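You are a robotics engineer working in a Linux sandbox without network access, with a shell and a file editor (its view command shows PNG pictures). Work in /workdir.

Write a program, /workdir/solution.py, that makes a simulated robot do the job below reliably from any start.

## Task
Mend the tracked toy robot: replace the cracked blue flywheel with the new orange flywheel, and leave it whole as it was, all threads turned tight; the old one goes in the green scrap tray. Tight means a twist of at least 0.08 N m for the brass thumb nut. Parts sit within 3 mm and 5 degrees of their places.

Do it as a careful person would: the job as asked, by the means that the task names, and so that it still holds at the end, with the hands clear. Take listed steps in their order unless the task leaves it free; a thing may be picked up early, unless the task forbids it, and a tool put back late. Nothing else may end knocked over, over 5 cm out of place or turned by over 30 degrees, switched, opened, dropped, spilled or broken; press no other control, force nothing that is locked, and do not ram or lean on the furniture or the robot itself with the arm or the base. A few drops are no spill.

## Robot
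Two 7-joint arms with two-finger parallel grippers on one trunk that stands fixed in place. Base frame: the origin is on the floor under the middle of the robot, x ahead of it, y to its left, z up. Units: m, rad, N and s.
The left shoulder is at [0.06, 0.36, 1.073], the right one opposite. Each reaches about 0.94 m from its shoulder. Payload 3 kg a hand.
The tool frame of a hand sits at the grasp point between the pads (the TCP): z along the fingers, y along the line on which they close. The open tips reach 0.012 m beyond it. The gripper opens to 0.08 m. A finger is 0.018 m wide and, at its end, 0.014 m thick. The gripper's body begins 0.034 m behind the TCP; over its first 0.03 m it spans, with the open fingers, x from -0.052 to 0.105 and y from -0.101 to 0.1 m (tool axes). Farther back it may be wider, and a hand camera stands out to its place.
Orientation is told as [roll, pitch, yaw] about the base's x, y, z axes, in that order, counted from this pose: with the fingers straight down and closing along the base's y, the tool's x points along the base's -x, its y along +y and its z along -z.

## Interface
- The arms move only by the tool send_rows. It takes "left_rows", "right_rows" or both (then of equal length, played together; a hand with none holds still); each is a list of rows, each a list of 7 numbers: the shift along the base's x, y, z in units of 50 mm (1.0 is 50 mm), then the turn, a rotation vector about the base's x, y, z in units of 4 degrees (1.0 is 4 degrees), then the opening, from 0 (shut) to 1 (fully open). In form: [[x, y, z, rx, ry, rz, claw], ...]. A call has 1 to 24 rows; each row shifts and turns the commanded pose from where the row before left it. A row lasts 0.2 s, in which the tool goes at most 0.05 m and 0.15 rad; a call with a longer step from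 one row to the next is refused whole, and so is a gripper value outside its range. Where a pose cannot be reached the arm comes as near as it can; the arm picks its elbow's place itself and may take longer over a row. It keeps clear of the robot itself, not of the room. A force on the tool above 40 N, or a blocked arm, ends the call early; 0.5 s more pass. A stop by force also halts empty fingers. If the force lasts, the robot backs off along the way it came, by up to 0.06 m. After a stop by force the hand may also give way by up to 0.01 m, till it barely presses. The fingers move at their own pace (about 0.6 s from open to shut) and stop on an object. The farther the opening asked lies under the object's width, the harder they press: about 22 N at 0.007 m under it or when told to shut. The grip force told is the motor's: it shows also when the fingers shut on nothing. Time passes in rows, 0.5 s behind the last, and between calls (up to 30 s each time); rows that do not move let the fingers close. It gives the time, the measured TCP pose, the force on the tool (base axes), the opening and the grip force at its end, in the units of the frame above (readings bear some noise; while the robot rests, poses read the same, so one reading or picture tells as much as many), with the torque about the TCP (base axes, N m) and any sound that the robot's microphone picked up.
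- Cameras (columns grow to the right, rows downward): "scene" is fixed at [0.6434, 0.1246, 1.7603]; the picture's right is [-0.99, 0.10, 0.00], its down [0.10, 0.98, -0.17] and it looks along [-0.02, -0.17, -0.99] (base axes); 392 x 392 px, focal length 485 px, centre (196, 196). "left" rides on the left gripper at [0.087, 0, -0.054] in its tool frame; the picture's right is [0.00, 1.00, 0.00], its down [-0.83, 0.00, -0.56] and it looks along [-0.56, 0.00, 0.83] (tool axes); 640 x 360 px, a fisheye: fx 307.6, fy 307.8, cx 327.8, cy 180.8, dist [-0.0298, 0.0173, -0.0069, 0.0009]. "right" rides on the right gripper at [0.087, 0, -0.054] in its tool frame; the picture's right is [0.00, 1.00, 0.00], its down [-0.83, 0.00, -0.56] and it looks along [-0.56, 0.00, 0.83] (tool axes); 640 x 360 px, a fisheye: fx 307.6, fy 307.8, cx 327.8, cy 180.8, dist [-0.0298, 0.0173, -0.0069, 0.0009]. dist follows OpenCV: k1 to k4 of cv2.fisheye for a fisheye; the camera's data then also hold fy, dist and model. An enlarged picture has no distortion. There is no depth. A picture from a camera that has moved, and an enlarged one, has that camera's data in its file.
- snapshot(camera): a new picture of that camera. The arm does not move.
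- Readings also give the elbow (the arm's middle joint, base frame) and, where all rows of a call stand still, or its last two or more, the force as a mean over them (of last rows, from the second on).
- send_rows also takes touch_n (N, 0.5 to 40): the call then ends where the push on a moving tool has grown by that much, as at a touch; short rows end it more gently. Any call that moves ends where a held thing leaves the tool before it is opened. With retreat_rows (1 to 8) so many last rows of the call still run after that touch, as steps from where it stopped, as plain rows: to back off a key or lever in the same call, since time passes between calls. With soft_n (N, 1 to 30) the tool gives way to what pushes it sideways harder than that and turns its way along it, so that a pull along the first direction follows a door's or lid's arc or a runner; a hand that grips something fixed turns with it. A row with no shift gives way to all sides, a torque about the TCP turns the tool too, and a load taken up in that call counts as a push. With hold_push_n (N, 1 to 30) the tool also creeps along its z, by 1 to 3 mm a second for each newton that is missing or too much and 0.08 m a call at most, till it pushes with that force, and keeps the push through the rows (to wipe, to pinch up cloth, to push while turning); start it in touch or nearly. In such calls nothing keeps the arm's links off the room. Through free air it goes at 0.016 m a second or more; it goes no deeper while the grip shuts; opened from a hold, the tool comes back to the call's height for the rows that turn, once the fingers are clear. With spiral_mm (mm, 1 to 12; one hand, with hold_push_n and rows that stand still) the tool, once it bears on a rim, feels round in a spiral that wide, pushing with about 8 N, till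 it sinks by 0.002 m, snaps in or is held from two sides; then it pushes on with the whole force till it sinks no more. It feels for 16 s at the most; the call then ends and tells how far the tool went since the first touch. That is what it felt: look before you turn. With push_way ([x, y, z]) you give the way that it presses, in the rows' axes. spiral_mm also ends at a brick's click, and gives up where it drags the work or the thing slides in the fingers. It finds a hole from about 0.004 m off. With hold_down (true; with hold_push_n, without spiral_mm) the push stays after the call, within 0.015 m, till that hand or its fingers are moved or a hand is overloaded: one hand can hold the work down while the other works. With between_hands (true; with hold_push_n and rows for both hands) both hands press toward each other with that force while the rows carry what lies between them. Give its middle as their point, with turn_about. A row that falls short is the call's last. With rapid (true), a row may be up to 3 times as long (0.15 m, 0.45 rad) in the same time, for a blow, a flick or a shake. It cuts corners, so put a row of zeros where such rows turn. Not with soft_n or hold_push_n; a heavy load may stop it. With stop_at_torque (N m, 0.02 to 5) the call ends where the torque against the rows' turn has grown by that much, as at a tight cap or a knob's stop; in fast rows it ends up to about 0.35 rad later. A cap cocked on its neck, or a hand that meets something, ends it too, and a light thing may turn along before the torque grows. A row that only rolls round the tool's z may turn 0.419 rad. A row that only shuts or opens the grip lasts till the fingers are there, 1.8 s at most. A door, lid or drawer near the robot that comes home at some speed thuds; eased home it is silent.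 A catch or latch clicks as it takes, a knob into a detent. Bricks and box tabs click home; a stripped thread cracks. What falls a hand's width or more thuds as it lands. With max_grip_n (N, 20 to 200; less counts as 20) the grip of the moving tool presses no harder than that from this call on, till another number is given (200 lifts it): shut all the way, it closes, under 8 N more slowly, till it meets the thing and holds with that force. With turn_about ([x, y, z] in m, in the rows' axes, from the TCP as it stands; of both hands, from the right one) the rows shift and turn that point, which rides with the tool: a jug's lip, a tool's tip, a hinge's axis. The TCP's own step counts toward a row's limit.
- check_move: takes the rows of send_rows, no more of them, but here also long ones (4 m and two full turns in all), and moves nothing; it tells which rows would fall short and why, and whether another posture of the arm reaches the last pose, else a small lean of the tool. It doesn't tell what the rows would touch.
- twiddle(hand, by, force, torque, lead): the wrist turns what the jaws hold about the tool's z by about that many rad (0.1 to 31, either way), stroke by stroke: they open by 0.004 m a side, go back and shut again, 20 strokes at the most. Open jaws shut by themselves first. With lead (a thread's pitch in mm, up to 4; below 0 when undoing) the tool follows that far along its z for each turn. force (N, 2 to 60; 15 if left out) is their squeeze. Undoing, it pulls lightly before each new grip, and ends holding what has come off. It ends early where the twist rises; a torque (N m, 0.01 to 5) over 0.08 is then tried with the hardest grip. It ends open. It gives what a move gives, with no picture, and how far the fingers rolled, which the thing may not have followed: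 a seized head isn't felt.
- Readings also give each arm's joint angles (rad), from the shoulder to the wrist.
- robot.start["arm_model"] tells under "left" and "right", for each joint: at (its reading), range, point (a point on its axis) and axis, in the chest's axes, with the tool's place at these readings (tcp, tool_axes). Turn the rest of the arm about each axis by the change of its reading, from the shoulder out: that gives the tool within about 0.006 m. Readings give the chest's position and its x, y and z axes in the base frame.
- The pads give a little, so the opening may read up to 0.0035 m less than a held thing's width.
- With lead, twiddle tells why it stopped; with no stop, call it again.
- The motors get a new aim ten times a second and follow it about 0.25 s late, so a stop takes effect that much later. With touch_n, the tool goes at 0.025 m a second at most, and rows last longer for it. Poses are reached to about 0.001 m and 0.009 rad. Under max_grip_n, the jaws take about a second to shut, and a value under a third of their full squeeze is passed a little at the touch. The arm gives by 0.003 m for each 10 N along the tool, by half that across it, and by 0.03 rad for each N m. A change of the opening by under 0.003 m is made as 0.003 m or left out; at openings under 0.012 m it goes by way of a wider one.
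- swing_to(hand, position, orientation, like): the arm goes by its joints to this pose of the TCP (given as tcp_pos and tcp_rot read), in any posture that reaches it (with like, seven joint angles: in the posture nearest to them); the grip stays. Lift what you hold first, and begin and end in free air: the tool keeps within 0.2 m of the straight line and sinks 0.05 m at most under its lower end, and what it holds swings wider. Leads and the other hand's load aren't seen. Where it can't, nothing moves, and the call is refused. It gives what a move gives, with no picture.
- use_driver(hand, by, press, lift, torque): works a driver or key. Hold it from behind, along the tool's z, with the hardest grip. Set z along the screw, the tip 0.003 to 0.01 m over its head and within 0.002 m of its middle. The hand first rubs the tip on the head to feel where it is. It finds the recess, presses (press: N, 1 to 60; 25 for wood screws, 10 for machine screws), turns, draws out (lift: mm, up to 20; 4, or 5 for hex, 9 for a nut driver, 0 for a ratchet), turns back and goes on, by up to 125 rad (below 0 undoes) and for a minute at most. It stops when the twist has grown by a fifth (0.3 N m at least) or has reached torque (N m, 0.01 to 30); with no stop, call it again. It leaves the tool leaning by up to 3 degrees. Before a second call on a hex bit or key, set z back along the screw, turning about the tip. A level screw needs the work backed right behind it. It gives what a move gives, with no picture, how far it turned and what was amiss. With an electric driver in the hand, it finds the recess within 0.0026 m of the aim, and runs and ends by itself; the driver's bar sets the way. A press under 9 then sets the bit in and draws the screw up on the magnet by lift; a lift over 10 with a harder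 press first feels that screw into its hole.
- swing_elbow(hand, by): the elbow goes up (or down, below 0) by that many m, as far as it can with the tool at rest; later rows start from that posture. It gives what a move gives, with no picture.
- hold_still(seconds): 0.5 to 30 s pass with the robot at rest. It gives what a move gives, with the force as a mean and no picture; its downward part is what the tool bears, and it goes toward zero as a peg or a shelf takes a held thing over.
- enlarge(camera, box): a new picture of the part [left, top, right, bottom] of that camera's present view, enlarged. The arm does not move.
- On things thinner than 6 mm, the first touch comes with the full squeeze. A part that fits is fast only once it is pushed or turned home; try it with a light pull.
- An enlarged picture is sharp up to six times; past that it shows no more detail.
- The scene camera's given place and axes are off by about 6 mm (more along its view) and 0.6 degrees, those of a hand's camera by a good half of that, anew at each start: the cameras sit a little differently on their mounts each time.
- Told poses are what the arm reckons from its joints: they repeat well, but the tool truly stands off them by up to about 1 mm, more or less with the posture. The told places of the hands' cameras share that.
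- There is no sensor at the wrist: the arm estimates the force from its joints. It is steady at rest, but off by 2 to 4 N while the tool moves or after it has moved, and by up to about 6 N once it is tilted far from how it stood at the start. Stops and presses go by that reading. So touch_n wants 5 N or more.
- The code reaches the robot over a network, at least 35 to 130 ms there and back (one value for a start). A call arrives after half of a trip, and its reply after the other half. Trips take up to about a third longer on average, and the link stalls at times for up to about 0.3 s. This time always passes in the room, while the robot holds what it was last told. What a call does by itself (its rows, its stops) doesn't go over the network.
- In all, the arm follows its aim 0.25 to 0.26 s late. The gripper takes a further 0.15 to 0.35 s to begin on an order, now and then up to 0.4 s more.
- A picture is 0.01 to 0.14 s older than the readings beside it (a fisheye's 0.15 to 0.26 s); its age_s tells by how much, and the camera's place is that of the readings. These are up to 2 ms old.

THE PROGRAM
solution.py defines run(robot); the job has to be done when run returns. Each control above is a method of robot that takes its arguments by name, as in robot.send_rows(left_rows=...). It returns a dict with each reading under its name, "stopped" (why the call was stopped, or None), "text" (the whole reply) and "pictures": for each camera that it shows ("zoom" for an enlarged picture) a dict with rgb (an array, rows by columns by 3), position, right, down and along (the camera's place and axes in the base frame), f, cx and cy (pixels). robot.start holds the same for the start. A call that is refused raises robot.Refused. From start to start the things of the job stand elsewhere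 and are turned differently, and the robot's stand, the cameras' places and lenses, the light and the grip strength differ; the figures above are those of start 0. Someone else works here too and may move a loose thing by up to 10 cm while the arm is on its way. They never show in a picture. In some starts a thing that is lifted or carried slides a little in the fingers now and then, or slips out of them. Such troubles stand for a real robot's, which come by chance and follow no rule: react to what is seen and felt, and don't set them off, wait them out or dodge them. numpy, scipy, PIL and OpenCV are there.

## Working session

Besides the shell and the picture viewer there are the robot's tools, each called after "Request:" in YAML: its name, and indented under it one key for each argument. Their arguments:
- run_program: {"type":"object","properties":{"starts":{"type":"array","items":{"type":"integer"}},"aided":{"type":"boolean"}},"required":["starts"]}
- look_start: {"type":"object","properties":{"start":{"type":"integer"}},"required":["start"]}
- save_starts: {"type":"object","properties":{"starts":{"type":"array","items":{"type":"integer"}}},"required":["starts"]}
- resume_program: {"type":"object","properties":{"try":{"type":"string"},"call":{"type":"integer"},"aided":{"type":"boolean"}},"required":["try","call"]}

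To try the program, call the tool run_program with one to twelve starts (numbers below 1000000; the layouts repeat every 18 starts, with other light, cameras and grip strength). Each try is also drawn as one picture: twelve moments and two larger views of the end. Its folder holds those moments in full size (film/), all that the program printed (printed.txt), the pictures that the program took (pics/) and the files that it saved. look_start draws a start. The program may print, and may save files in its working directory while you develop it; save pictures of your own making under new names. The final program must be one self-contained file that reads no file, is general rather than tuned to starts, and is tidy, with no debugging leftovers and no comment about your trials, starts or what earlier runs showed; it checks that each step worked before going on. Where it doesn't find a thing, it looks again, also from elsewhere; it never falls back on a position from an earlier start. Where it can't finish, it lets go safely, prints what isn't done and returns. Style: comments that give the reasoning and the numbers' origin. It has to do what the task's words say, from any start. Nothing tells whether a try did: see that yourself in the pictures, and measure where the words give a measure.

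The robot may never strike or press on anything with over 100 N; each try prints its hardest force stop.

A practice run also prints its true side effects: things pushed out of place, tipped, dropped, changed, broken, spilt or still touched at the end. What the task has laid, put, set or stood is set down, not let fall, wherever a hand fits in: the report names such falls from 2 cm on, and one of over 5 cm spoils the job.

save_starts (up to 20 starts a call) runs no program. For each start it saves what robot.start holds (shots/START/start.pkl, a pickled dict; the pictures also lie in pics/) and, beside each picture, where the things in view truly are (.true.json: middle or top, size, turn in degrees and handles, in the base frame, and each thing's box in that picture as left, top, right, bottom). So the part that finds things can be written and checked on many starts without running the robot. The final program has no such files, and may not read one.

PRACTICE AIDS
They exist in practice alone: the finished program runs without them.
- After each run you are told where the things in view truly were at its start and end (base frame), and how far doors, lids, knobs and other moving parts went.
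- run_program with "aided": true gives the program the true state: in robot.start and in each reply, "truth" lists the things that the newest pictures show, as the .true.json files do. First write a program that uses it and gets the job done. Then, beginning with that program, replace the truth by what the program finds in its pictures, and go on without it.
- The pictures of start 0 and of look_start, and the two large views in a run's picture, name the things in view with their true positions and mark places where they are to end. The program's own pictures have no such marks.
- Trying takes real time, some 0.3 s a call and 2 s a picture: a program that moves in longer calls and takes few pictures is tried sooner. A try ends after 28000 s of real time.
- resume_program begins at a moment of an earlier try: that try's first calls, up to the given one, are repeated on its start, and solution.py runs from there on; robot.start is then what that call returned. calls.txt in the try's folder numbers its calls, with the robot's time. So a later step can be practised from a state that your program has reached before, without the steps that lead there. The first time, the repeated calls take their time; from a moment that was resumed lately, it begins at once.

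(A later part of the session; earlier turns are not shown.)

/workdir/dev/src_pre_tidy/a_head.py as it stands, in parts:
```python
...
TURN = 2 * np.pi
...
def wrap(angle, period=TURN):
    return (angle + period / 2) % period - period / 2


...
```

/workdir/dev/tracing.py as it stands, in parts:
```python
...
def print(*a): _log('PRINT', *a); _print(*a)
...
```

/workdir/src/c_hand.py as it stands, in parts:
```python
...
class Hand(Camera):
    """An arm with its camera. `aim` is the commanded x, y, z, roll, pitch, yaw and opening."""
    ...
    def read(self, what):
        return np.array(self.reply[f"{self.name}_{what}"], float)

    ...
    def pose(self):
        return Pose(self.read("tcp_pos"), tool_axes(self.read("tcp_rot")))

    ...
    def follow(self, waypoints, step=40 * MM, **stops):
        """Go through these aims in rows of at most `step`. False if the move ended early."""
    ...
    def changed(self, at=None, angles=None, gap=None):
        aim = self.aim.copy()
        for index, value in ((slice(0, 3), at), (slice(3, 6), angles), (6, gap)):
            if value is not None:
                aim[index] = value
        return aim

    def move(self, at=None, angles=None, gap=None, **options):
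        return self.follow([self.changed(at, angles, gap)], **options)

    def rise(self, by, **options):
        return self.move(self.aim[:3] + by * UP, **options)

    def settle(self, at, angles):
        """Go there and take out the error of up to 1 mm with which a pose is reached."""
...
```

Request:
run_program:
  starts: [54171,54190,54209,54228,54247,54266,54285,54304,54323]

```text
start 54171: the program ran to its end; ended at 509 s after 337 calls; force stops 0; side effects: none; picture: runs/080_start54171/film.png
truly, at the start (base frame, m): tracked toy robot middle [0.743, 0.108, 0.833], turned -125.0 degrees; orange flywheel middle [0.692, 0.271, 0.805], turned -138.0 degrees; brass thumb nut middle [0.746, 0.112, 0.863], turned -125.0 degrees; cracked blue flywheel middle [0.746, 0.112, 0.851], turned -125.0 degrees; green scrap tray top [0.69, -0.08, 0.804], turned -87.0 degrees; green scrap tray middle [0.69, -0.08, 0.813], turned -87.0 degrees; blue score dial middle [0.903, -0.119, 0.817], turned to 0.0 degrees (shut 0.0, open 200.0)
truly, at the end (base frame, m): tracked toy robot middle [0.741, 0.116, 0.833], turned -129.0 degrees; orange flywheel middle [0.744, 0.119, 0.851], turned -128.0 degrees; brass thumb nut middle [0.743, 0.12, 0.863], turned 90.0 degrees; cracked blue flywheel middle [0.687, -0.08, 0.809], turned -124.0 degrees; green scrap tray top [0.69, -0.08, 0.804], turned -87.0 degrees
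truly, parts that move: blue score dial turns from 0 (shut) to 200 (open) degrees: 0 at the start, 0 to 0 on the way, 0 at the end; red score dial turns from 0 (shut) to 200 (open) degrees: 0 at the start, 0 to 0 on the way, 0 at the end; white flipper toy robot rear wheels turns from 0 (shut) to 360 (open) degrees: -0 at the start, -0 to -0 on the way, -0 at the end; grey scoop of the white robot turns from 0 (shut) to 70 (open) degrees: -0 at the start, -0 to -0 on the way, -0 at the end; white flipper toy robot front wheels turns from 0 (shut) to 360 (open) degrees: -0 at the start, -0 to -0 on the way, -0 at the end
The toy robot is mended.

start 54190: the program ran to its end; ended at 474 s after 307 calls; force stops 0; side effects: none; picture: runs/080_start54190/film.png
truly, at the start (base frame, m): tracked toy robot middle [0.704, -0.034, 0.833], turned -147.0 degrees; orange flywheel middle [0.602, 0.091, 0.805], turned -87.0 degrees; brass thumb nut middle [0.708, -0.031, 0.863], turned -147.0 degrees; cracked blue flywheel middle [0.708, -0.031, 0.851], turned -147.0 degrees; green scrap tray top [0.69, -0.23, 0.804], turned -87.0 degrees; green scrap tray middle [0.69, -0.23, 0.813], turned -87.0 degrees; blue armour brick middle [0.89, 0.275, 0.842], turned 10.0 degrees; white flipper toy robot rear wheels middle [0.894, 0.275, 0.811], turned to -0.0 degrees (shut 0.0, open 360.0); white flipper toy robot middle [0.931, 0.282, 0.819], turned 10.0 degrees
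truly, at the end (base frame, m): tracked toy robot middle [0.7, -0.034, 0.833], turned -155.0 degrees; orange flywheel middle [0.703, -0.032, 0.851], turned -152.0 degrees; brass thumb nut middle [0.704, -0.032, 0.863], turned -8.0 degrees; cracked blue flywheel middle [0.689, -0.229, 0.809], turned -144.0 degrees; green scrap tray top [0.69, -0.23, 0.804], turned -87.0 degrees
truly, parts that move: white flipper toy robot rear wheels turns from 0 (shut) to 360 (open) degrees: -0 at the start, -0 to -0 on the way, -0 at the end; red score dial turns from 0 (shut) to 200 (open) degrees: 0 at the start, 0 to 0 on the way, 0 at the end; grey scoop of the white robot turns from 0 (shut) to 70 (open) degrees: -0 at the start, -0 to -0 on the way, -0 at the end; white flipper toy robot front wheels turns from 0 (shut) to 360 (open) degrees: -0 at the start, -0 to -0 on the way, -0 at the end; blue score dial turns from 0 (shut) to 200 (open) degrees: 0 at the start, 0 to 0 on the way, 0 at the end
Trying to take off the nut: the thumb nut could not be lifted.
The thumb nut has slipped out of the fingers.
The toy robot is mended.

start 54209: the program ran to its end; ended at 400 s after 266 calls; force stops 0; side effects: none; picture: runs/080_start54209/film.png
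truly, at the start (base frame, m): tracked toy robot middle [0.602, 0.088, 0.833], turned -126.0 degrees; orange flywheel middle [0.719, 0.006, 0.805], turned -176.0 degrees; brass thumb nut middle [0.605, 0.092, 0.863], turned -126.0 degrees; cracked blue flywheel middle [0.605, 0.092, 0.851], turned -126.0 degrees; green scrap tray top [0.64, -0.13, 0.804], turned -87.0 degrees; green scrap tray middle [0.64, -0.13, 0.813], turned -87.0 degrees; blue score dial middle [0.853, -0.169, 0.817], turned to 0.0 degrees (shut 0.0, open 200.0); red score dial middle [0.853, -0.077, 0.817], turned to 0.0 degrees (shut 0.0, open 200.0); blue armour brick middle [0.841, 0.375, 0.842], turned 10.0 degrees; trophy cup middle [0.835, 0.05, 0.853], turned -100.0 degrees
truly, at the end (base frame, m): tracked toy robot middle [0.61, 0.091, 0.833], turned -125.0 degrees; orange flywheel middle [0.612, 0.094, 0.851], turned -124.0 degrees; brass thumb nut middle [0.612, 0.094, 0.863], turned 58.0 degrees; cracked blue flywheel middle [0.641, -0.129, 0.809], turned -124.0 degrees; green scrap tray top [0.64, -0.13, 0.804], turned -87.0 degrees
truly, parts that move: blue score dial turns from 0 (shut) to 200 (open) degrees: 0 at the start, 0 to 0 on the way, 0 at the end; red score dial turns from 0 (shut) to 200 (open) degrees: 0 at the start, 0 to 0 on the way, 0 at the end; white flipper toy robot rear wheels turns from 0 (shut) to 360 (open) degrees: -0 at the start, -0 to -0 on the way, -0 at the end; grey scoop of the white robot turns from 0 (shut) to 70 (open) degrees: -0 at the start, -0 to -0 on the way, -0 at the end; white flipper toy robot front wheels turns from 0 (shut) to 360 (open) degrees: -0 at the start, -0 to -0 on the way, -0 at the end
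Trying to take off the nut: the left hand was stopped on its way.
The thumb nut has slipped out of the fingers.
The toy robot is mended.

start 54228: the program ran to its end; ended at 503 s after 310 calls; force stops 0; side effects: none; picture: runs/080_start54228/film.png
truly, at the start (base frame, m): tracked toy robot middle [0.68, -0.011, 0.833], turned -155.0 degrees; orange flywheel middle [0.732, 0.138, 0.805], turned -6.0 degrees; brass thumb nut middle [0.685, -0.009, 0.863], turned -155.0 degrees; cracked blue flywheel middle [0.685, -0.01, 0.851], turned -155.0 degrees; green scrap tray top [0.64, -0.18, 0.804], turned -87.0 degrees; green scrap tray middle [0.64, -0.18, 0.813], turned -87.0 degrees; blue score dial middle [0.853, -0.219, 0.817], turned to 0.0 degrees (shut 0.0, open 200.0); red score dial middle [0.853, -0.127, 0.817], turned to 0.0 degrees (shut 0.0, open 200.0); blue armour brick middle [0.841, 0.325, 0.842], turned 10.0 degrees; trophy cup middle [0.835, 0.0, 0.853], turned -100.0 degrees; white flipper toy robot rear wheels middle [0.844, 0.325, 0.811], turned to -0.0 degrees (shut 0.0, open 360.0); white flipper toy robot middle [0.881, 0.332, 0.819], turned 10.0 degrees; grey scoop of the white robot middle [0.898, 0.335, 0.824], turned to -0.0 degrees (shut 0.0, open 70.0); white flipper toy robot front wheels middle [0.888, 0.333, 0.811], turned to -0.0 degrees (shut 0.0, open 360.0)
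truly, at the end (base frame, m): tracked toy robot middle [0.682, -0.012, 0.833], turned -156.0 degrees; orange flywheel middle [0.686, -0.01, 0.851], turned 24.0 degrees; brass thumb nut middle [0.686, -0.011, 0.863], turned 24.0 degrees; cracked blue flywheel middle [0.638, -0.18, 0.809], turned -152.0 degrees; green scrap tray top [0.64, -0.18, 0.804], turned -87.0 degrees
truly, parts that move: blue score dial turns from 0 (shut) to 200 (open) degrees: 0 at the start, 0 to 0 on the way, 0 at the end; red score dial turns from 0 (shut) to 200 (open) degrees: 0 at the start, 0 to 0 on the way, 0 at the end; white flipper toy robot rear wheels turns from 0 (shut) to 360 (open) degrees: -0 at the start, -0 to -0 on the way, -0 at the end; grey scoop of the white robot turns from 0 (shut) to 70 (open) degrees: -0 at the start, -0 to -0 on the way, -0 at the end; white flipper toy robot front wheels turns from 0 (shut) to 360 (open) degrees: -0 at the start, -0 to -0 on the way, -0 at the end; dial turns from 0 (shut) to 355 (open) degrees: 0 at the start, 0 to 0 on the way, 0 at the end; bell plunger slides from 0 (shut) to 6 (open) mm: -0 at the start, -0 to -0 on the way, -0 at the end
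Trying to put on the new wheel: the orange flywheel could not be seen from enough sides.
The toy robot is mended.

start 54247: the program ran to its end; ended at 473 s after 307 calls; force stops 0; side effects: none; picture: runs/080_start54247/film.png
truly, at the start (base frame, m): tracked toy robot middle [0.653, -0.03, 0.833], turned -180.0 degrees; orange flywheel middle [0.772, 0.182, 0.805], turned -95.0 degrees; brass thumb nut middle [0.658, -0.03, 0.863], turned -180.0 degrees; cracked blue flywheel middle [0.657, -0.03, 0.851], turned -180.0 degrees; green scrap tray top [0.69, -0.23, 0.804], turned -87.0 degrees; green scrap tray middle [0.69, -0.23, 0.813], turned -87.0 degrees
truly, at the end (base frame, m): tracked toy robot middle [0.649, -0.029, 0.833], turned 179.0 degrees; orange flywheel middle [0.653, -0.03, 0.851], turned 179.0 degrees; brass thumb nut middle [0.653, -0.029, 0.863], turned -8.0 degrees; cracked blue flywheel middle [0.694, -0.23, 0.809], turned -167.0 degrees; green scrap tray top [0.69, -0.23, 0.804], turned -87.0 degrees
truly, parts that move: red score dial turns from 0 (shut) to 200 (open) degrees: 0 at the start, 0 to 0 on the way, 0 at the end; blue score dial turns from 0 (shut) to 200 (open) degrees: 0 at the start, 0 to 0 on the way, 0 at the end; white flipper toy robot rear wheels turns from 0 (shut) to 360 (open) degrees: -0 at the start, -0 to -0 on the way, -0 at the end; grey scoop of the white robot turns from 0 (shut) to 70 (open) degrees: -0 at the start, -0 to -0 on the way, -0 at the end; white flipper toy robot front wheels turns from 0 (shut) to 360 (open) degrees: -0 at the start, -0 to -0 on the way, -0 at the end; dial turns from 0 (shut) to 355 (open) degrees: 0 at the start, 0 to 0 on the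 way, 0 at the end; bell plunger slides from 0 (shut) to 6 (open) mm: -0 at the start, -0 to -0 on the way, -0 at the end
Trying to lay the old wheel in the tray: the tray stands otherwise than was planned for.
The toy robot is mended.

start 54266: the program ran to its end; ended at 415 s after 279 calls; force stops 0; side effects: none; picture: runs/080_start54266/film.png
truly, at the start (base frame, m): tracked toy robot middle [0.751, 0.059, 0.833], turned -173.0 degrees; orange flywheel middle [0.771, 0.199, 0.805], turned 112.0 degrees; brass thumb nut middle [0.756, 0.059, 0.863], turned -173.0 degrees; cracked blue flywheel middle [0.756, 0.059, 0.851], turned -173.0 degrees; green scrap tray top [0.74, -0.08, 0.804], turned -87.0 degrees; green scrap tray middle [0.74, -0.08, 0.813], turned -87.0 degrees
truly, at the end (base frame, m): tracked toy robot middle [0.749, 0.058, 0.833], turned -175.0 degrees; orange flywheel middle [0.753, 0.059, 0.851], turned -173.0 degrees; brass thumb nut middle [0.753, 0.059, 0.863], turned 15.0 degrees; cracked blue flywheel middle [0.743, -0.08, 0.809], turned 163.0 degrees; green scrap tray top [0.74, -0.08, 0.804], turned -87.0 degrees
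truly, parts that move: red score dial turns from 0 (shut) to 200 (open) degrees: 0 at the start, 0 to 0 on the way, 0 at the end; blue score dial turns from 0 (shut) to 200 (open) degrees: 0 at the start, 0 to 0 on the way, 0 at the end; white flipper toy robot rear wheels turns from 0 (shut) to 360 (open) degrees: -0 at the start, -0 to -0 on the way, -0 at the end; grey scoop of the white robot turns from 0 (shut) to 70 (open) degrees: -0 at the start, -0 to -0 on the way, -0 at the end; white flipper toy robot front wheels turns from 0 (shut) to 360 (open) degrees: -0 at the start, -0 to -0 on the way, -0 at the end
Trying to lay the old wheel in the tray: the tray stands otherwise than was planned for.
The toy robot is mended.

start 54285: the program ran to its end; ended at 511 s after 327 calls; force stops 0; side effects: none; picture: runs/080_start54285/film.png
truly, at the start (base frame, m): tracked toy robot middle [0.745, 0.02, 0.833], turned -80.0 degrees; orange flywheel middle [0.722, 0.163, 0.805], turned 115.0 degrees; brass thumb nut middle [0.744, 0.024, 0.863], turned -80.0 degrees; cracked blue flywheel middle [0.744, 0.024, 0.851], turned -80.0 degrees; green scrap tray top [0.79, -0.13, 0.804], turned -87.0 degrees; green scrap tray middle [0.79, -0.13, 0.813], turned -87.0 degrees
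truly, at the end (base frame, m): tracked toy robot middle [0.751, 0.022, 0.833], turned -82.0 degrees; orange flywheel middle [0.75, 0.026, 0.851], turned 98.0 degrees; brass thumb nut middle [0.75, 0.027, 0.863], turned 71.0 degrees; cracked blue flywheel middle [0.79, -0.129, 0.809], turned -99.0 degrees; green scrap tray top [0.79, -0.13, 0.804], turned -87.0 degrees
truly, parts that move: red score dial turns from 0 (shut) to 200 (open) degrees: 0 at the start, 0 to 0 on the way, 0 at the end; blue score dial turns from 0 (shut) to 200 (open) degrees: 0 at the start, 0 to 0 on the way, 0 at the end; white flipper toy robot rear wheels turns from 0 (shut) to 360 (open) degrees: -0 at the start, -0 to -0 on the way, -0 at the end; white flipper toy robot front wheels turns from 0 (shut) to 360 (open) degrees: -0 at the start, -0 to -0 on the way, -0 at the end; grey scoop of the white robot turns from 0 (shut) to 70 (open) degrees: -0 at the start, -0 to -0 on the way, -0 at the end
Trying to take off the nut: the thumb nut could not be lifted.
The thumb nut has slipped out of the fingers.
Trying to lay the thumb nut ready again: the nut is not free of the thread yet.
The toy robot is mended.

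start 54304: the program ran to its end; ended at 409 s after 265 calls; force stops 0; side effects: none; picture: runs/080_start54304/film.png
truly, at the start (base frame, m): tracked toy robot middle [0.554, 0.069, 0.833], turned -120.0 degrees; orange flywheel middle [0.687, 0.139, 0.805], turned -83.0 degrees; brass thumb nut middle [0.557, 0.073, 0.863], turned -120.0 degrees; cracked blue flywheel middle [0.557, 0.073, 0.851], turned -120.0 degrees; green scrap tray top [0.59, -0.08, 0.804], turned -87.0 degrees; green scrap tray middle [0.59, -0.08, 0.813], turned -87.0 degrees; blue score dial middle [0.803, -0.119, 0.817], turned to 0.0 degrees (shut 0.0, open 200.0); blue armour brick middle [0.791, 0.425, 0.842], turned 10.0 degrees; red score dial middle [0.803, -0.027, 0.817], turned to 0.0 degrees (shut 0.0, open 200.0); trophy cup middle [0.785, 0.1, 0.853], turned -100.0 degrees; white flipper toy robot rear wheels middle [0.794, 0.425, 0.811], turned to -0.0 degrees (shut 0.0, open 360.0); white flipper toy robot middle [0.831, 0.432, 0.819], turned 10.0 degrees; grey scoop of the white robot middle [0.848, 0.435, 0.824], turned to -0.0 degrees (shut 0.0, open 70.0); white flipper toy robot front wheels middle [0.838, 0.433, 0.811], turned to -0.0 degrees (shut 0.0, open 360.0)
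truly, at the end (base frame, m): tracked toy robot middle [0.563, 0.071, 0.833], turned -126.0 degrees; orange flywheel middle [0.565, 0.075, 0.851], turned -127.0 degrees; brass thumb nut middle [0.565, 0.075, 0.863], turned 39.0 degrees; cracked blue flywheel middle [0.588, -0.08, 0.809], turned -122.0 degrees; green scrap tray top [0.59, -0.08, 0.804], turned -87.0 degrees
truly, parts that move: blue score dial turns from 0 (shut) to 200 (open) degrees: 0 at the start, 0 to 0 on the way, 0 at the end; red score dial turns from 0 (shut) to 200 (open) degrees: 0 at the start, 0 to 0 on the way, 0 at the end; white flipper toy robot rear wheels turns from 0 (shut) to 360 (open) degrees: -0 at the start, -0 to -0 on the way, -0 at the end; grey scoop of the white robot turns from 0 (shut) to 70 (open) degrees: -0 at the start, -0 to -0 on the way, -0 at the end; white flipper toy robot front wheels turns from 0 (shut) to 360 (open) degrees: -0 at the start, -0 to -0 on the way, -0 at the end
The toy robot is mended.

start 54323: the program ran to its end; ended at 473 s after 310 calls; force stops 0; side effects: none; picture: runs/080_start54323/film.png
truly, at the start (base frame, m): tracked toy robot middle [0.724, 0.013, 0.833], turned -88.0 degrees; orange flywheel middle [0.873, 0.07, 0.805], turned -4.0 degrees; brass thumb nut middle [0.724, 0.017, 0.863], turned -88.0 degrees; cracked blue flywheel middle [0.724, 0.017, 0.851], turned -88.0 degrees; green scrap tray top [0.79, -0.13, 0.804], turned -87.0 degrees; green scrap tray middle [0.79, -0.13, 0.813], turned -87.0 degrees
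truly, at the end (base frame, m): tracked toy robot middle [0.725, 0.012, 0.833], turned -90.0 degrees; orange flywheel middle [0.725, 0.016, 0.851], turned -87.0 degrees; brass thumb nut middle [0.725, 0.017, 0.863], turned -78.0 degrees; cracked blue flywheel middle [0.792, -0.13, 0.809], turned -98.0 degrees; green scrap tray top [0.79, -0.13, 0.804], turned -87.0 degrees
truly, parts that move: red score dial turns from 0 (shut) to 200 (open) degrees: 0 at the start, 0 to 0 on the way, 0 at the end; blue score dial turns from 0 (shut) to 200 (open) degrees: 0 at the start, 0 to 0 on the way, 0 at the end; white flipper toy robot rear wheels turns from 0 (shut) to 360 (open) degrees: -0 at the start, -0 to -0 on the way, -0 at the end; white flipper toy robot front wheels turns from 0 (shut) to 360 (open) degrees: -0 at the start, -0 to -0 on the way, -0 at the end; grey scoop of the white robot turns from 0 (shut) to 70 (open) degrees: -0 at the start, -0 to -0 on the way, -0 at the end
Trying to take off the nut: the left hand was stopped on its way.
The thumb nut has slipped out of the fingers.
Trying to lay the old wheel in the tray: the tray stands otherwise than was planned for.
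The toy robot is mended.
```

```bash
cd /workdir; cat src/a_head.py src/b_vision.py src/c_hand.py > solution.py; cat >> solution.py <<'EOF'


def run(robot):
    def truth(r):
        return {t['name']: t for t in r.get('truth', []) if 'centre' in t}
    t = truth(robot.snapshot(camera='scene'))
    nut = np.array(t['brass thumb nut']['centre'])
    name = 'left' if nut[1] > 0 else 'right'
    robot.start['pictures'] = robot.snapshot(camera=name)['pictures']
    r = robot.hold_still(seconds=0.5)
    for k in r:
        if k != 'pictures': robot.start[k] = r[k]
    h = Hand(robot, name)
    y0 = -0.5 * h.side
    h.move([*nut[:2], 0.96], [0, 0, y0], 0.036)
    h.settle(np.array([*nut[:2], 0.872]), [0, 0, y0])
    t = truth(robot.snapshot(camera=name))
    y0 += wrap(np.radians(t['brass thumb nut']['yaw']) - y0, TURN / 24)
    h.move(angles=[0, 0, y0]); h.move(gap=0); h.rise(-0.009, step=0.002)
    out = []
    for k in range(13):
        h.follow([h.changed(angles=[0, 0, y0 - np.radians(k)])] * 4)
        t = truth(robot.snapshot(camera=name))
        out.append(f"{k}:M{h.read('moment')[2]:.2f} n{wrap(t['brass thumb nut']['yaw'] - t['tracked toy robot']['yaw'], 360):.0f} t{t['tracked toy robot']['yaw']:.0f}")
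    print('F', h.read('force')[2], ' | '.join(out))
    h.move([*h.aim[:2], h.pose.at[2]]); h.move(gap=0.036); h.rise(0.004)
    out = []
    for k in range(13, 18):
        h.follow([h.changed(angles=[0, 0, y0 - np.radians(k)])] * 4); out.append(f"{h.read('moment')[2]:.2f}")
    print('free air', out)
    h.rise(0.05)
EOF
```

```text
(no output)
```

Request:
resume_program:
  try: "080_start54323"
  call: 310
  aided: true

```text
start 54323: the program ran to its end; ended at 517 s after 46 calls; force stops 0; side effects: none; picture: runs/081_start54323/film.png
truly, at the start (base frame, m): tracked toy robot middle [0.724, 0.013, 0.833], turned -88.0 degrees; orange flywheel middle [0.873, 0.07, 0.805], turned -4.0 degrees; brass thumb nut middle [0.724, 0.017, 0.863], turned -88.0 degrees; cracked blue flywheel middle [0.724, 0.017, 0.851], turned -88.0 degrees; green scrap tray top [0.79, -0.13, 0.804], turned -87.0 degrees; green scrap tray middle [0.79, -0.13, 0.813], turned -87.0 degrees
truly, at the end (base frame, m): tracked toy robot middle [0.724, 0.013, 0.833], turned -91.0 degrees; orange flywheel middle [0.724, 0.018, 0.851], turned -88.0 degrees; brass thumb nut middle [0.724, 0.018, 0.863], turned -80.0 degrees; cracked blue flywheel middle [0.792, -0.13, 0.809], turned -98.0 degrees; green scrap tray top [0.79, -0.13, 0.804], turned -87.0 degrees; green scrap tray middle [0.79, -0.13, 0.813], turned -87.0 degrees; trophy cup middle [0.985, 0.05, 0.853], turned -100.0 degrees; red score dial middle [1.003, -0.077, 0.817], turned to 0.0 degrees (shut 0.0, open 200.0); blue score dial middle [1.003, -0.169, 0.817], turned to 0.0 degrees (shut 0.0, open 200.0)
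truly, parts that move: red score dial turns from 0 (shut) to 200 (open) degrees: 0 at the start, 0 to 0 on the way, 0 at the end; blue score dial turns from 0 (shut) to 200 (open) degrees: 0 at the start, 0 to 0 on the way, 0 at the end; white flipper toy robot rear wheels turns from 0 (shut) to 360 (open) degrees: -0 at the start, -0 to -0 on the way, -0 at the end; white flipper toy robot front wheels turns from 0 (shut) to 360 (open) degrees: -0 at the start, -0 to -0 on the way, -0 at the end; grey scoop of the white robot turns from 0 (shut) to 70 (open) degrees: -0 at the start, -0 to -0 on the way, -0 at the end
F 10.0 0:M-0.12 n12 t-90 | 1:M-0.05 n12 t-90 | 2:M0.06 n12 t-90 | 3:M0.21 n11 t-90 | 4:M0.27 n11 t-90 | 5:M0.25 n11 t-90 | 6:M0.27 n11 t-90 | 7:M0.39 n11 t-90 | 8:M0.27 n11 t-90 | 9:M0.31 n11 t-90 | 10:M0.22 n11 t-90 | 11:M0.27 n11 t-90 | 12:M0.30 n11 t-90
free air ['-0.01', '-0.04', '-0.11', '0.00', '-0.06']
```

Request:
resume_program:
  try: "080_start54247"
  call: 307
  aided: true

```text
start 54247: the program ran to its end; ended at 514 s after 44 calls; force stops 0; side effects: none; picture: runs/082_start54247/film.png
truly, at the start (base frame, m): tracked toy robot middle [0.653, -0.03, 0.833], turned -180.0 degrees; orange flywheel middle [0.772, 0.182, 0.805], turned -95.0 degrees; brass thumb nut middle [0.658, -0.03, 0.863], turned -180.0 degrees; cracked blue flywheel middle [0.657, -0.03, 0.851], turned -180.0 degrees; green scrap tray top [0.69, -0.23, 0.804], turned -87.0 degrees; green scrap tray middle [0.69, -0.23, 0.813], turned -87.0 degrees
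truly, at the end (base frame, m): tracked toy robot middle [0.647, -0.031, 0.833], turned 179.0 degrees; orange flywheel middle [0.652, -0.031, 0.851], turned 178.0 degrees; brass thumb nut middle [0.652, -0.031, 0.863], turned -8.0 degrees; cracked blue flywheel middle [0.694, -0.23, 0.809], turned -167.0 degrees; green scrap tray top [0.69, -0.23, 0.804], turned -87.0 degrees; green scrap tray middle [0.69, -0.23, 0.813], turned -87.0 degrees; trophy cup middle [0.885, -0.05, 0.853], turned -100.0 degrees; red score dial middle [0.903, -0.177, 0.817], turned to 0.0 degrees (shut 0.0, open 200.0); blue score dial middle [0.903, -0.269, 0.817], turned to 0.0 degrees (shut 0.0, open 200.0); blue armour brick middle [0.891, 0.275, 0.842], turned 10.0 degrees; white flipper toy robot rear wheels middle [0.894, 0.275, 0.811], turned to -0.0 degrees (shut 0.0, open 360.0); white flipper toy robot middle [0.931, 0.282, 0.819], turned 10.0 degrees; white flipper toy robot front wheels middle [0.938, 0.283, 0.811], turned to -0.0 degrees (shut 0.0, open 360.0); grey scoop of the white robot middle [0.948, 0.285, 0.824], turned to -0.0 degrees (shut 0.0, open 70.0)
truly, parts that move: red score dial turns from 0 (shut) to 200 (open) degrees: 0 at the start, 0 to 0 on the way, 0 at the end; blue score dial turns from 0 (shut) to 200 (open) degrees: 0 at the start, 0 to 0 on the way, 0 at the end; white flipper toy robot rear wheels turns from 0 (shut) to 360 (open) degrees: -0 at the start, -0 to -0 on the way, -0 at the end; grey scoop of the white robot turns from 0 (shut) to 70 (open) degrees: -0 at the start, -0 to -0 on the way, -0 at the end; white flipper toy robot front wheels turns from 0 (shut) to 360 (open) degrees: -0 at the start, -0 to -0 on the way, -0 at the end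; dial turns from 0 (shut) to 355 (open) degrees: 0 at the start, 0 to 0 on the way, 0 at the end
F 10.8 0:M-0.06 n173 t179 | 1:M0.09 n173 t179 | 2:M0.06 n173 t179 | 3:M0.11 n173 t179 | 4:M0.11 n173 t179 | 5:M0.13 n173 t179 | 6:M0.17 n173 t179 | 7:M0.20 n173 t179 | 8:M0.01 n173 t179 | 9:M0.12 n173 t179 | 10:M0.08 n173 t179 | 11:M-0.07 n173 t179 | 12:M-0.02 n173 t179
free air ['-0.02', '-0.09', '-0.08', '0.03', '-0.03']
```

Request:
resume_program:
  try: "079_start54000"
  call: 362
  aided: true

```text
start 54000: the program ran to its end; ended at 602 s after 48 calls; force stops 0; side effects: none; picture: runs/083_start54000/film.png
truly, at the start (base frame, m): tracked toy robot middle [0.819, -0.136, 0.833], turned -117.0 degrees; orange flywheel middle [0.726, 0.2, 0.805], turned 54.0 degrees; brass thumb nut middle [0.821, -0.132, 0.863], turned -117.0 degrees; cracked blue flywheel middle [0.821, -0.132, 0.851], turned -117.0 degrees; green scrap tray top [0.693, -0.004, 0.804], turned 94.0 degrees; green scrap tray middle [0.693, -0.004, 0.813], turned 94.0 degrees
truly, at the end (base frame, m): tracked toy robot middle [0.813, -0.136, 0.833], turned -128.0 degrees; orange flywheel middle [0.816, -0.132, 0.851], turned 54.0 degrees; brass thumb nut middle [0.816, -0.133, 0.863], turned 112.0 degrees; cracked blue flywheel middle [0.693, -0.007, 0.809], turned -107.0 degrees; green scrap tray top [0.693, -0.004, 0.804], turned 94.0 degrees; green scrap tray middle [0.693, -0.004, 0.813], turned 94.0 degrees; red score dial middle [1.003, -0.127, 0.817], turned to 0.0 degrees (shut 0.0, open 200.0); blue score dial middle [1.003, -0.219, 0.817], turned to 0.0 degrees (shut 0.0, open 200.0); trophy cup middle [0.985, 0.0, 0.853], turned -100.0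 degrees; index card middle [1.15, -0.17, 0.8], turned -87.0 degrees; marker pen middle [1.23, -0.065, 0.809], turned -8.0 degrees
truly, parts that move: red score dial turns from 0 (shut) to 200 (open) degrees: 0 at the start, 0 to 0 on the way, 0 at the end; blue score dial turns from 0 (shut) to 200 (open) degrees: 0 at the start, 0 to 0 on the way, 0 at the end; white flipper toy robot rear wheels turns from 0 (shut) to 360 (open) degrees: -0 at the start, -0 to -0 on the way, -0 at the end; grey scoop of the white robot turns from 0 (shut) to 70 (open) degrees: -0 at the start, -0 to -0 on the way, -0 at the end; white flipper toy robot front wheels turns from 0 (shut) to 360 (open) degrees: -0 at the start, -0 to -0 on the way, -0 at the end
F 8.2 0:M-0.04 n-120 t-128 | 1:M-0.05 n-120 t-128 | 2:M0.14 n-120 t-128 | 3:M0.02 n-120 t-128 | 4:M0.00 n-120 t-128 | 5:M0.17 n-120 t-128 | 6:M0.31 n-120 t-128 | 7:M0.21 n-120 t-128 | 8:M0.23 n-120 t-128 | 9:M0.06 n-120 t-128 | 10:M0.02 n-120 t-128 | 11:M0.08 n-120 t-128 | 12:M0.04 n-120 t-128
free air ['-0.13', '0.01', '0.01', '-0.09', '-0.02']
```

Request:
resume_program:
  try: "080_start54209"
  call: 266
  aided: true

```text
start 54209: the program ran to its end; ended at 443 s after 48 calls; force stops 0; side effects: none; picture: runs/084_start54209/film.png
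truly, at the start (base frame, m): tracked toy robot middle [0.602, 0.088, 0.833], turned -126.0 degrees; orange flywheel middle [0.719, 0.006, 0.805], turned -176.0 degrees; brass thumb nut middle [0.605, 0.092, 0.863], turned -126.0 degrees; cracked blue flywheel middle [0.605, 0.092, 0.851], turned -126.0 degrees; green scrap tray top [0.64, -0.13, 0.804], turned -87.0 degrees; green scrap tray middle [0.64, -0.13, 0.813], turned -87.0 degrees; blue score dial middle [0.853, -0.169, 0.817], turned to 0.0 degrees (shut 0.0, open 200.0); red score dial middle [0.853, -0.077, 0.817], turned to 0.0 degrees (shut 0.0, open 200.0); blue armour brick middle [0.841, 0.375, 0.842], turned 10.0 degrees; trophy cup middle [0.835, 0.05, 0.853], turned -100.0 degrees
truly, at the end (base frame, m): tracked toy robot middle [0.608, 0.091, 0.833], turned -126.0 degrees; orange flywheel middle [0.61, 0.094, 0.851], turned -124.0 degrees; brass thumb nut middle [0.611, 0.095, 0.863], turned 58.0 degrees; cracked blue flywheel middle [0.641, -0.129, 0.809], turned -124.0 degrees; green scrap tray top [0.64, -0.13, 0.804], turned -87.0 degrees; trophy cup middle [0.835, 0.05, 0.853], turned -100.0 degrees; green scrap tray middle [0.64, -0.13, 0.813], turned -87.0 degrees; red score dial middle [0.853, -0.077, 0.817], turned to 0.0 degrees (shut 0.0, open 200.0); blue score dial middle [0.853, -0.169, 0.817], turned to 0.0 degrees (shut 0.0, open 200.0); white flipper toy robot rear wheels middle [0.844, 0.375, 0.811], turned to -0.0 degrees (shut 0.0, open 360.0); white flipper toy robot middle [0.881, 0.382, 0.819], turned 10.0 degrees; white flipper toy robot front wheels middle [0.888, 0.383, 0.811], turned to -0.0 degrees (shut 0.0, open 360.0); grey scoop of the white robot middle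 [0.898, 0.385, 0.824], turned to -0.0 degrees (shut 0.0, open 70.0)
truly, parts that move: blue score dial turns from 0 (shut) to 200 (open) degrees: 0 at the start, 0 to 0 on the way, 0 at the end; red score dial turns from 0 (shut) to 200 (open) degrees: 0 at the start, 0 to 0 on the way, 0 at the end; white flipper toy robot rear wheels turns from 0 (shut) to 360 (open) degrees: -0 at the start, -0 to -0 on the way, -0 at the end; grey scoop of the white robot turns from 0 (shut) to 70 (open) degrees: -0 at the start, -0 to -0 on the way, -0 at the end; white flipper toy robot front wheels turns from 0 (shut) to 360 (open) degrees: -0 at the start, -0 to -0 on the way, -0 at the end
F 15.5 0:M0.17 n-177 t-125 | 1:M0.06 n-177 t-125 | 2:M0.01 n-177 t-125 | 3:M0.15 n-177 t-125 | 4:M0.21 n-177 t-125 | 5:M0.09 n-177 t-125 | 6:M0.06 n-177 t-125 | 7:M0.27 n-177 t-125 | 8:M0.25 n-177 t-125 | 9:M0.17 n-177 t-125 | 10:M0.07 n-177 t-125 | 11:M0.01 n-177 t-125 | 12:M-0.09 n-177 t-125
free air ['-0.19', '-0.09', '0.00', '-0.05', '0.07']
```

View /workdir/runs/079_start54000/film.png

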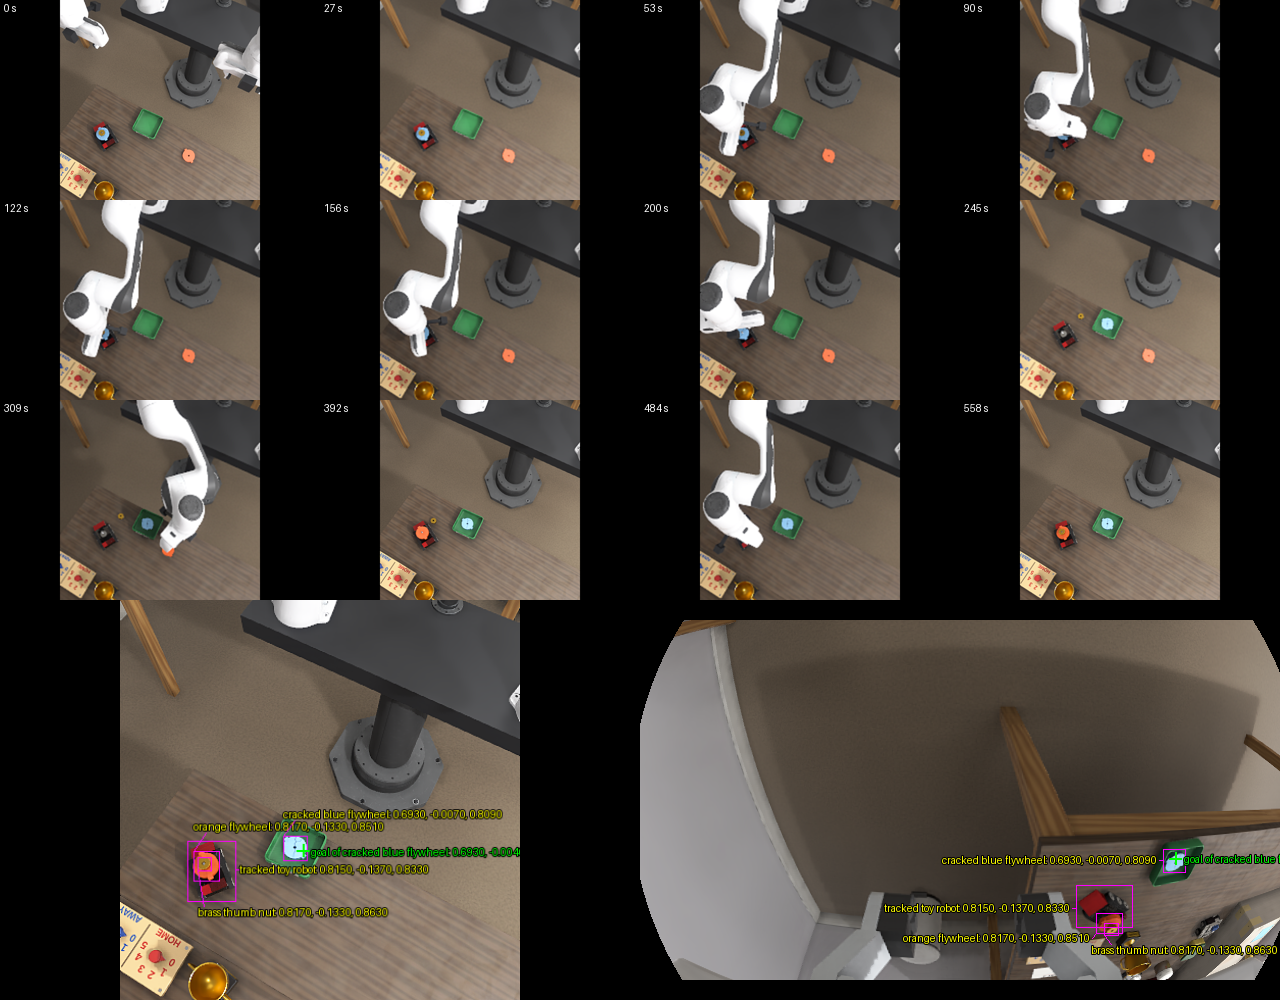

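```bash
cd /workdir; cp dev/solution_079.py solution.py; cmp solution.py runs/080_start54323/solution.py && cmp solution.py runs/079_start54000/solution.py && echo identical; python3 -c "import solution; print(solution.run)"; tail -12 solution.py
```

```text
identical
<function run at 0x7f3c36a06ca0>


def run(robot):
    job = Job(robot)
    try:
        failed_step = job.mend()
    finally:
        job.let_go()
    if failed_step:
        print(f"Could not {failed_step}. Not done: {', '.join(job.undone())}.")
    else:
        print("The toy robot is mended.")
```

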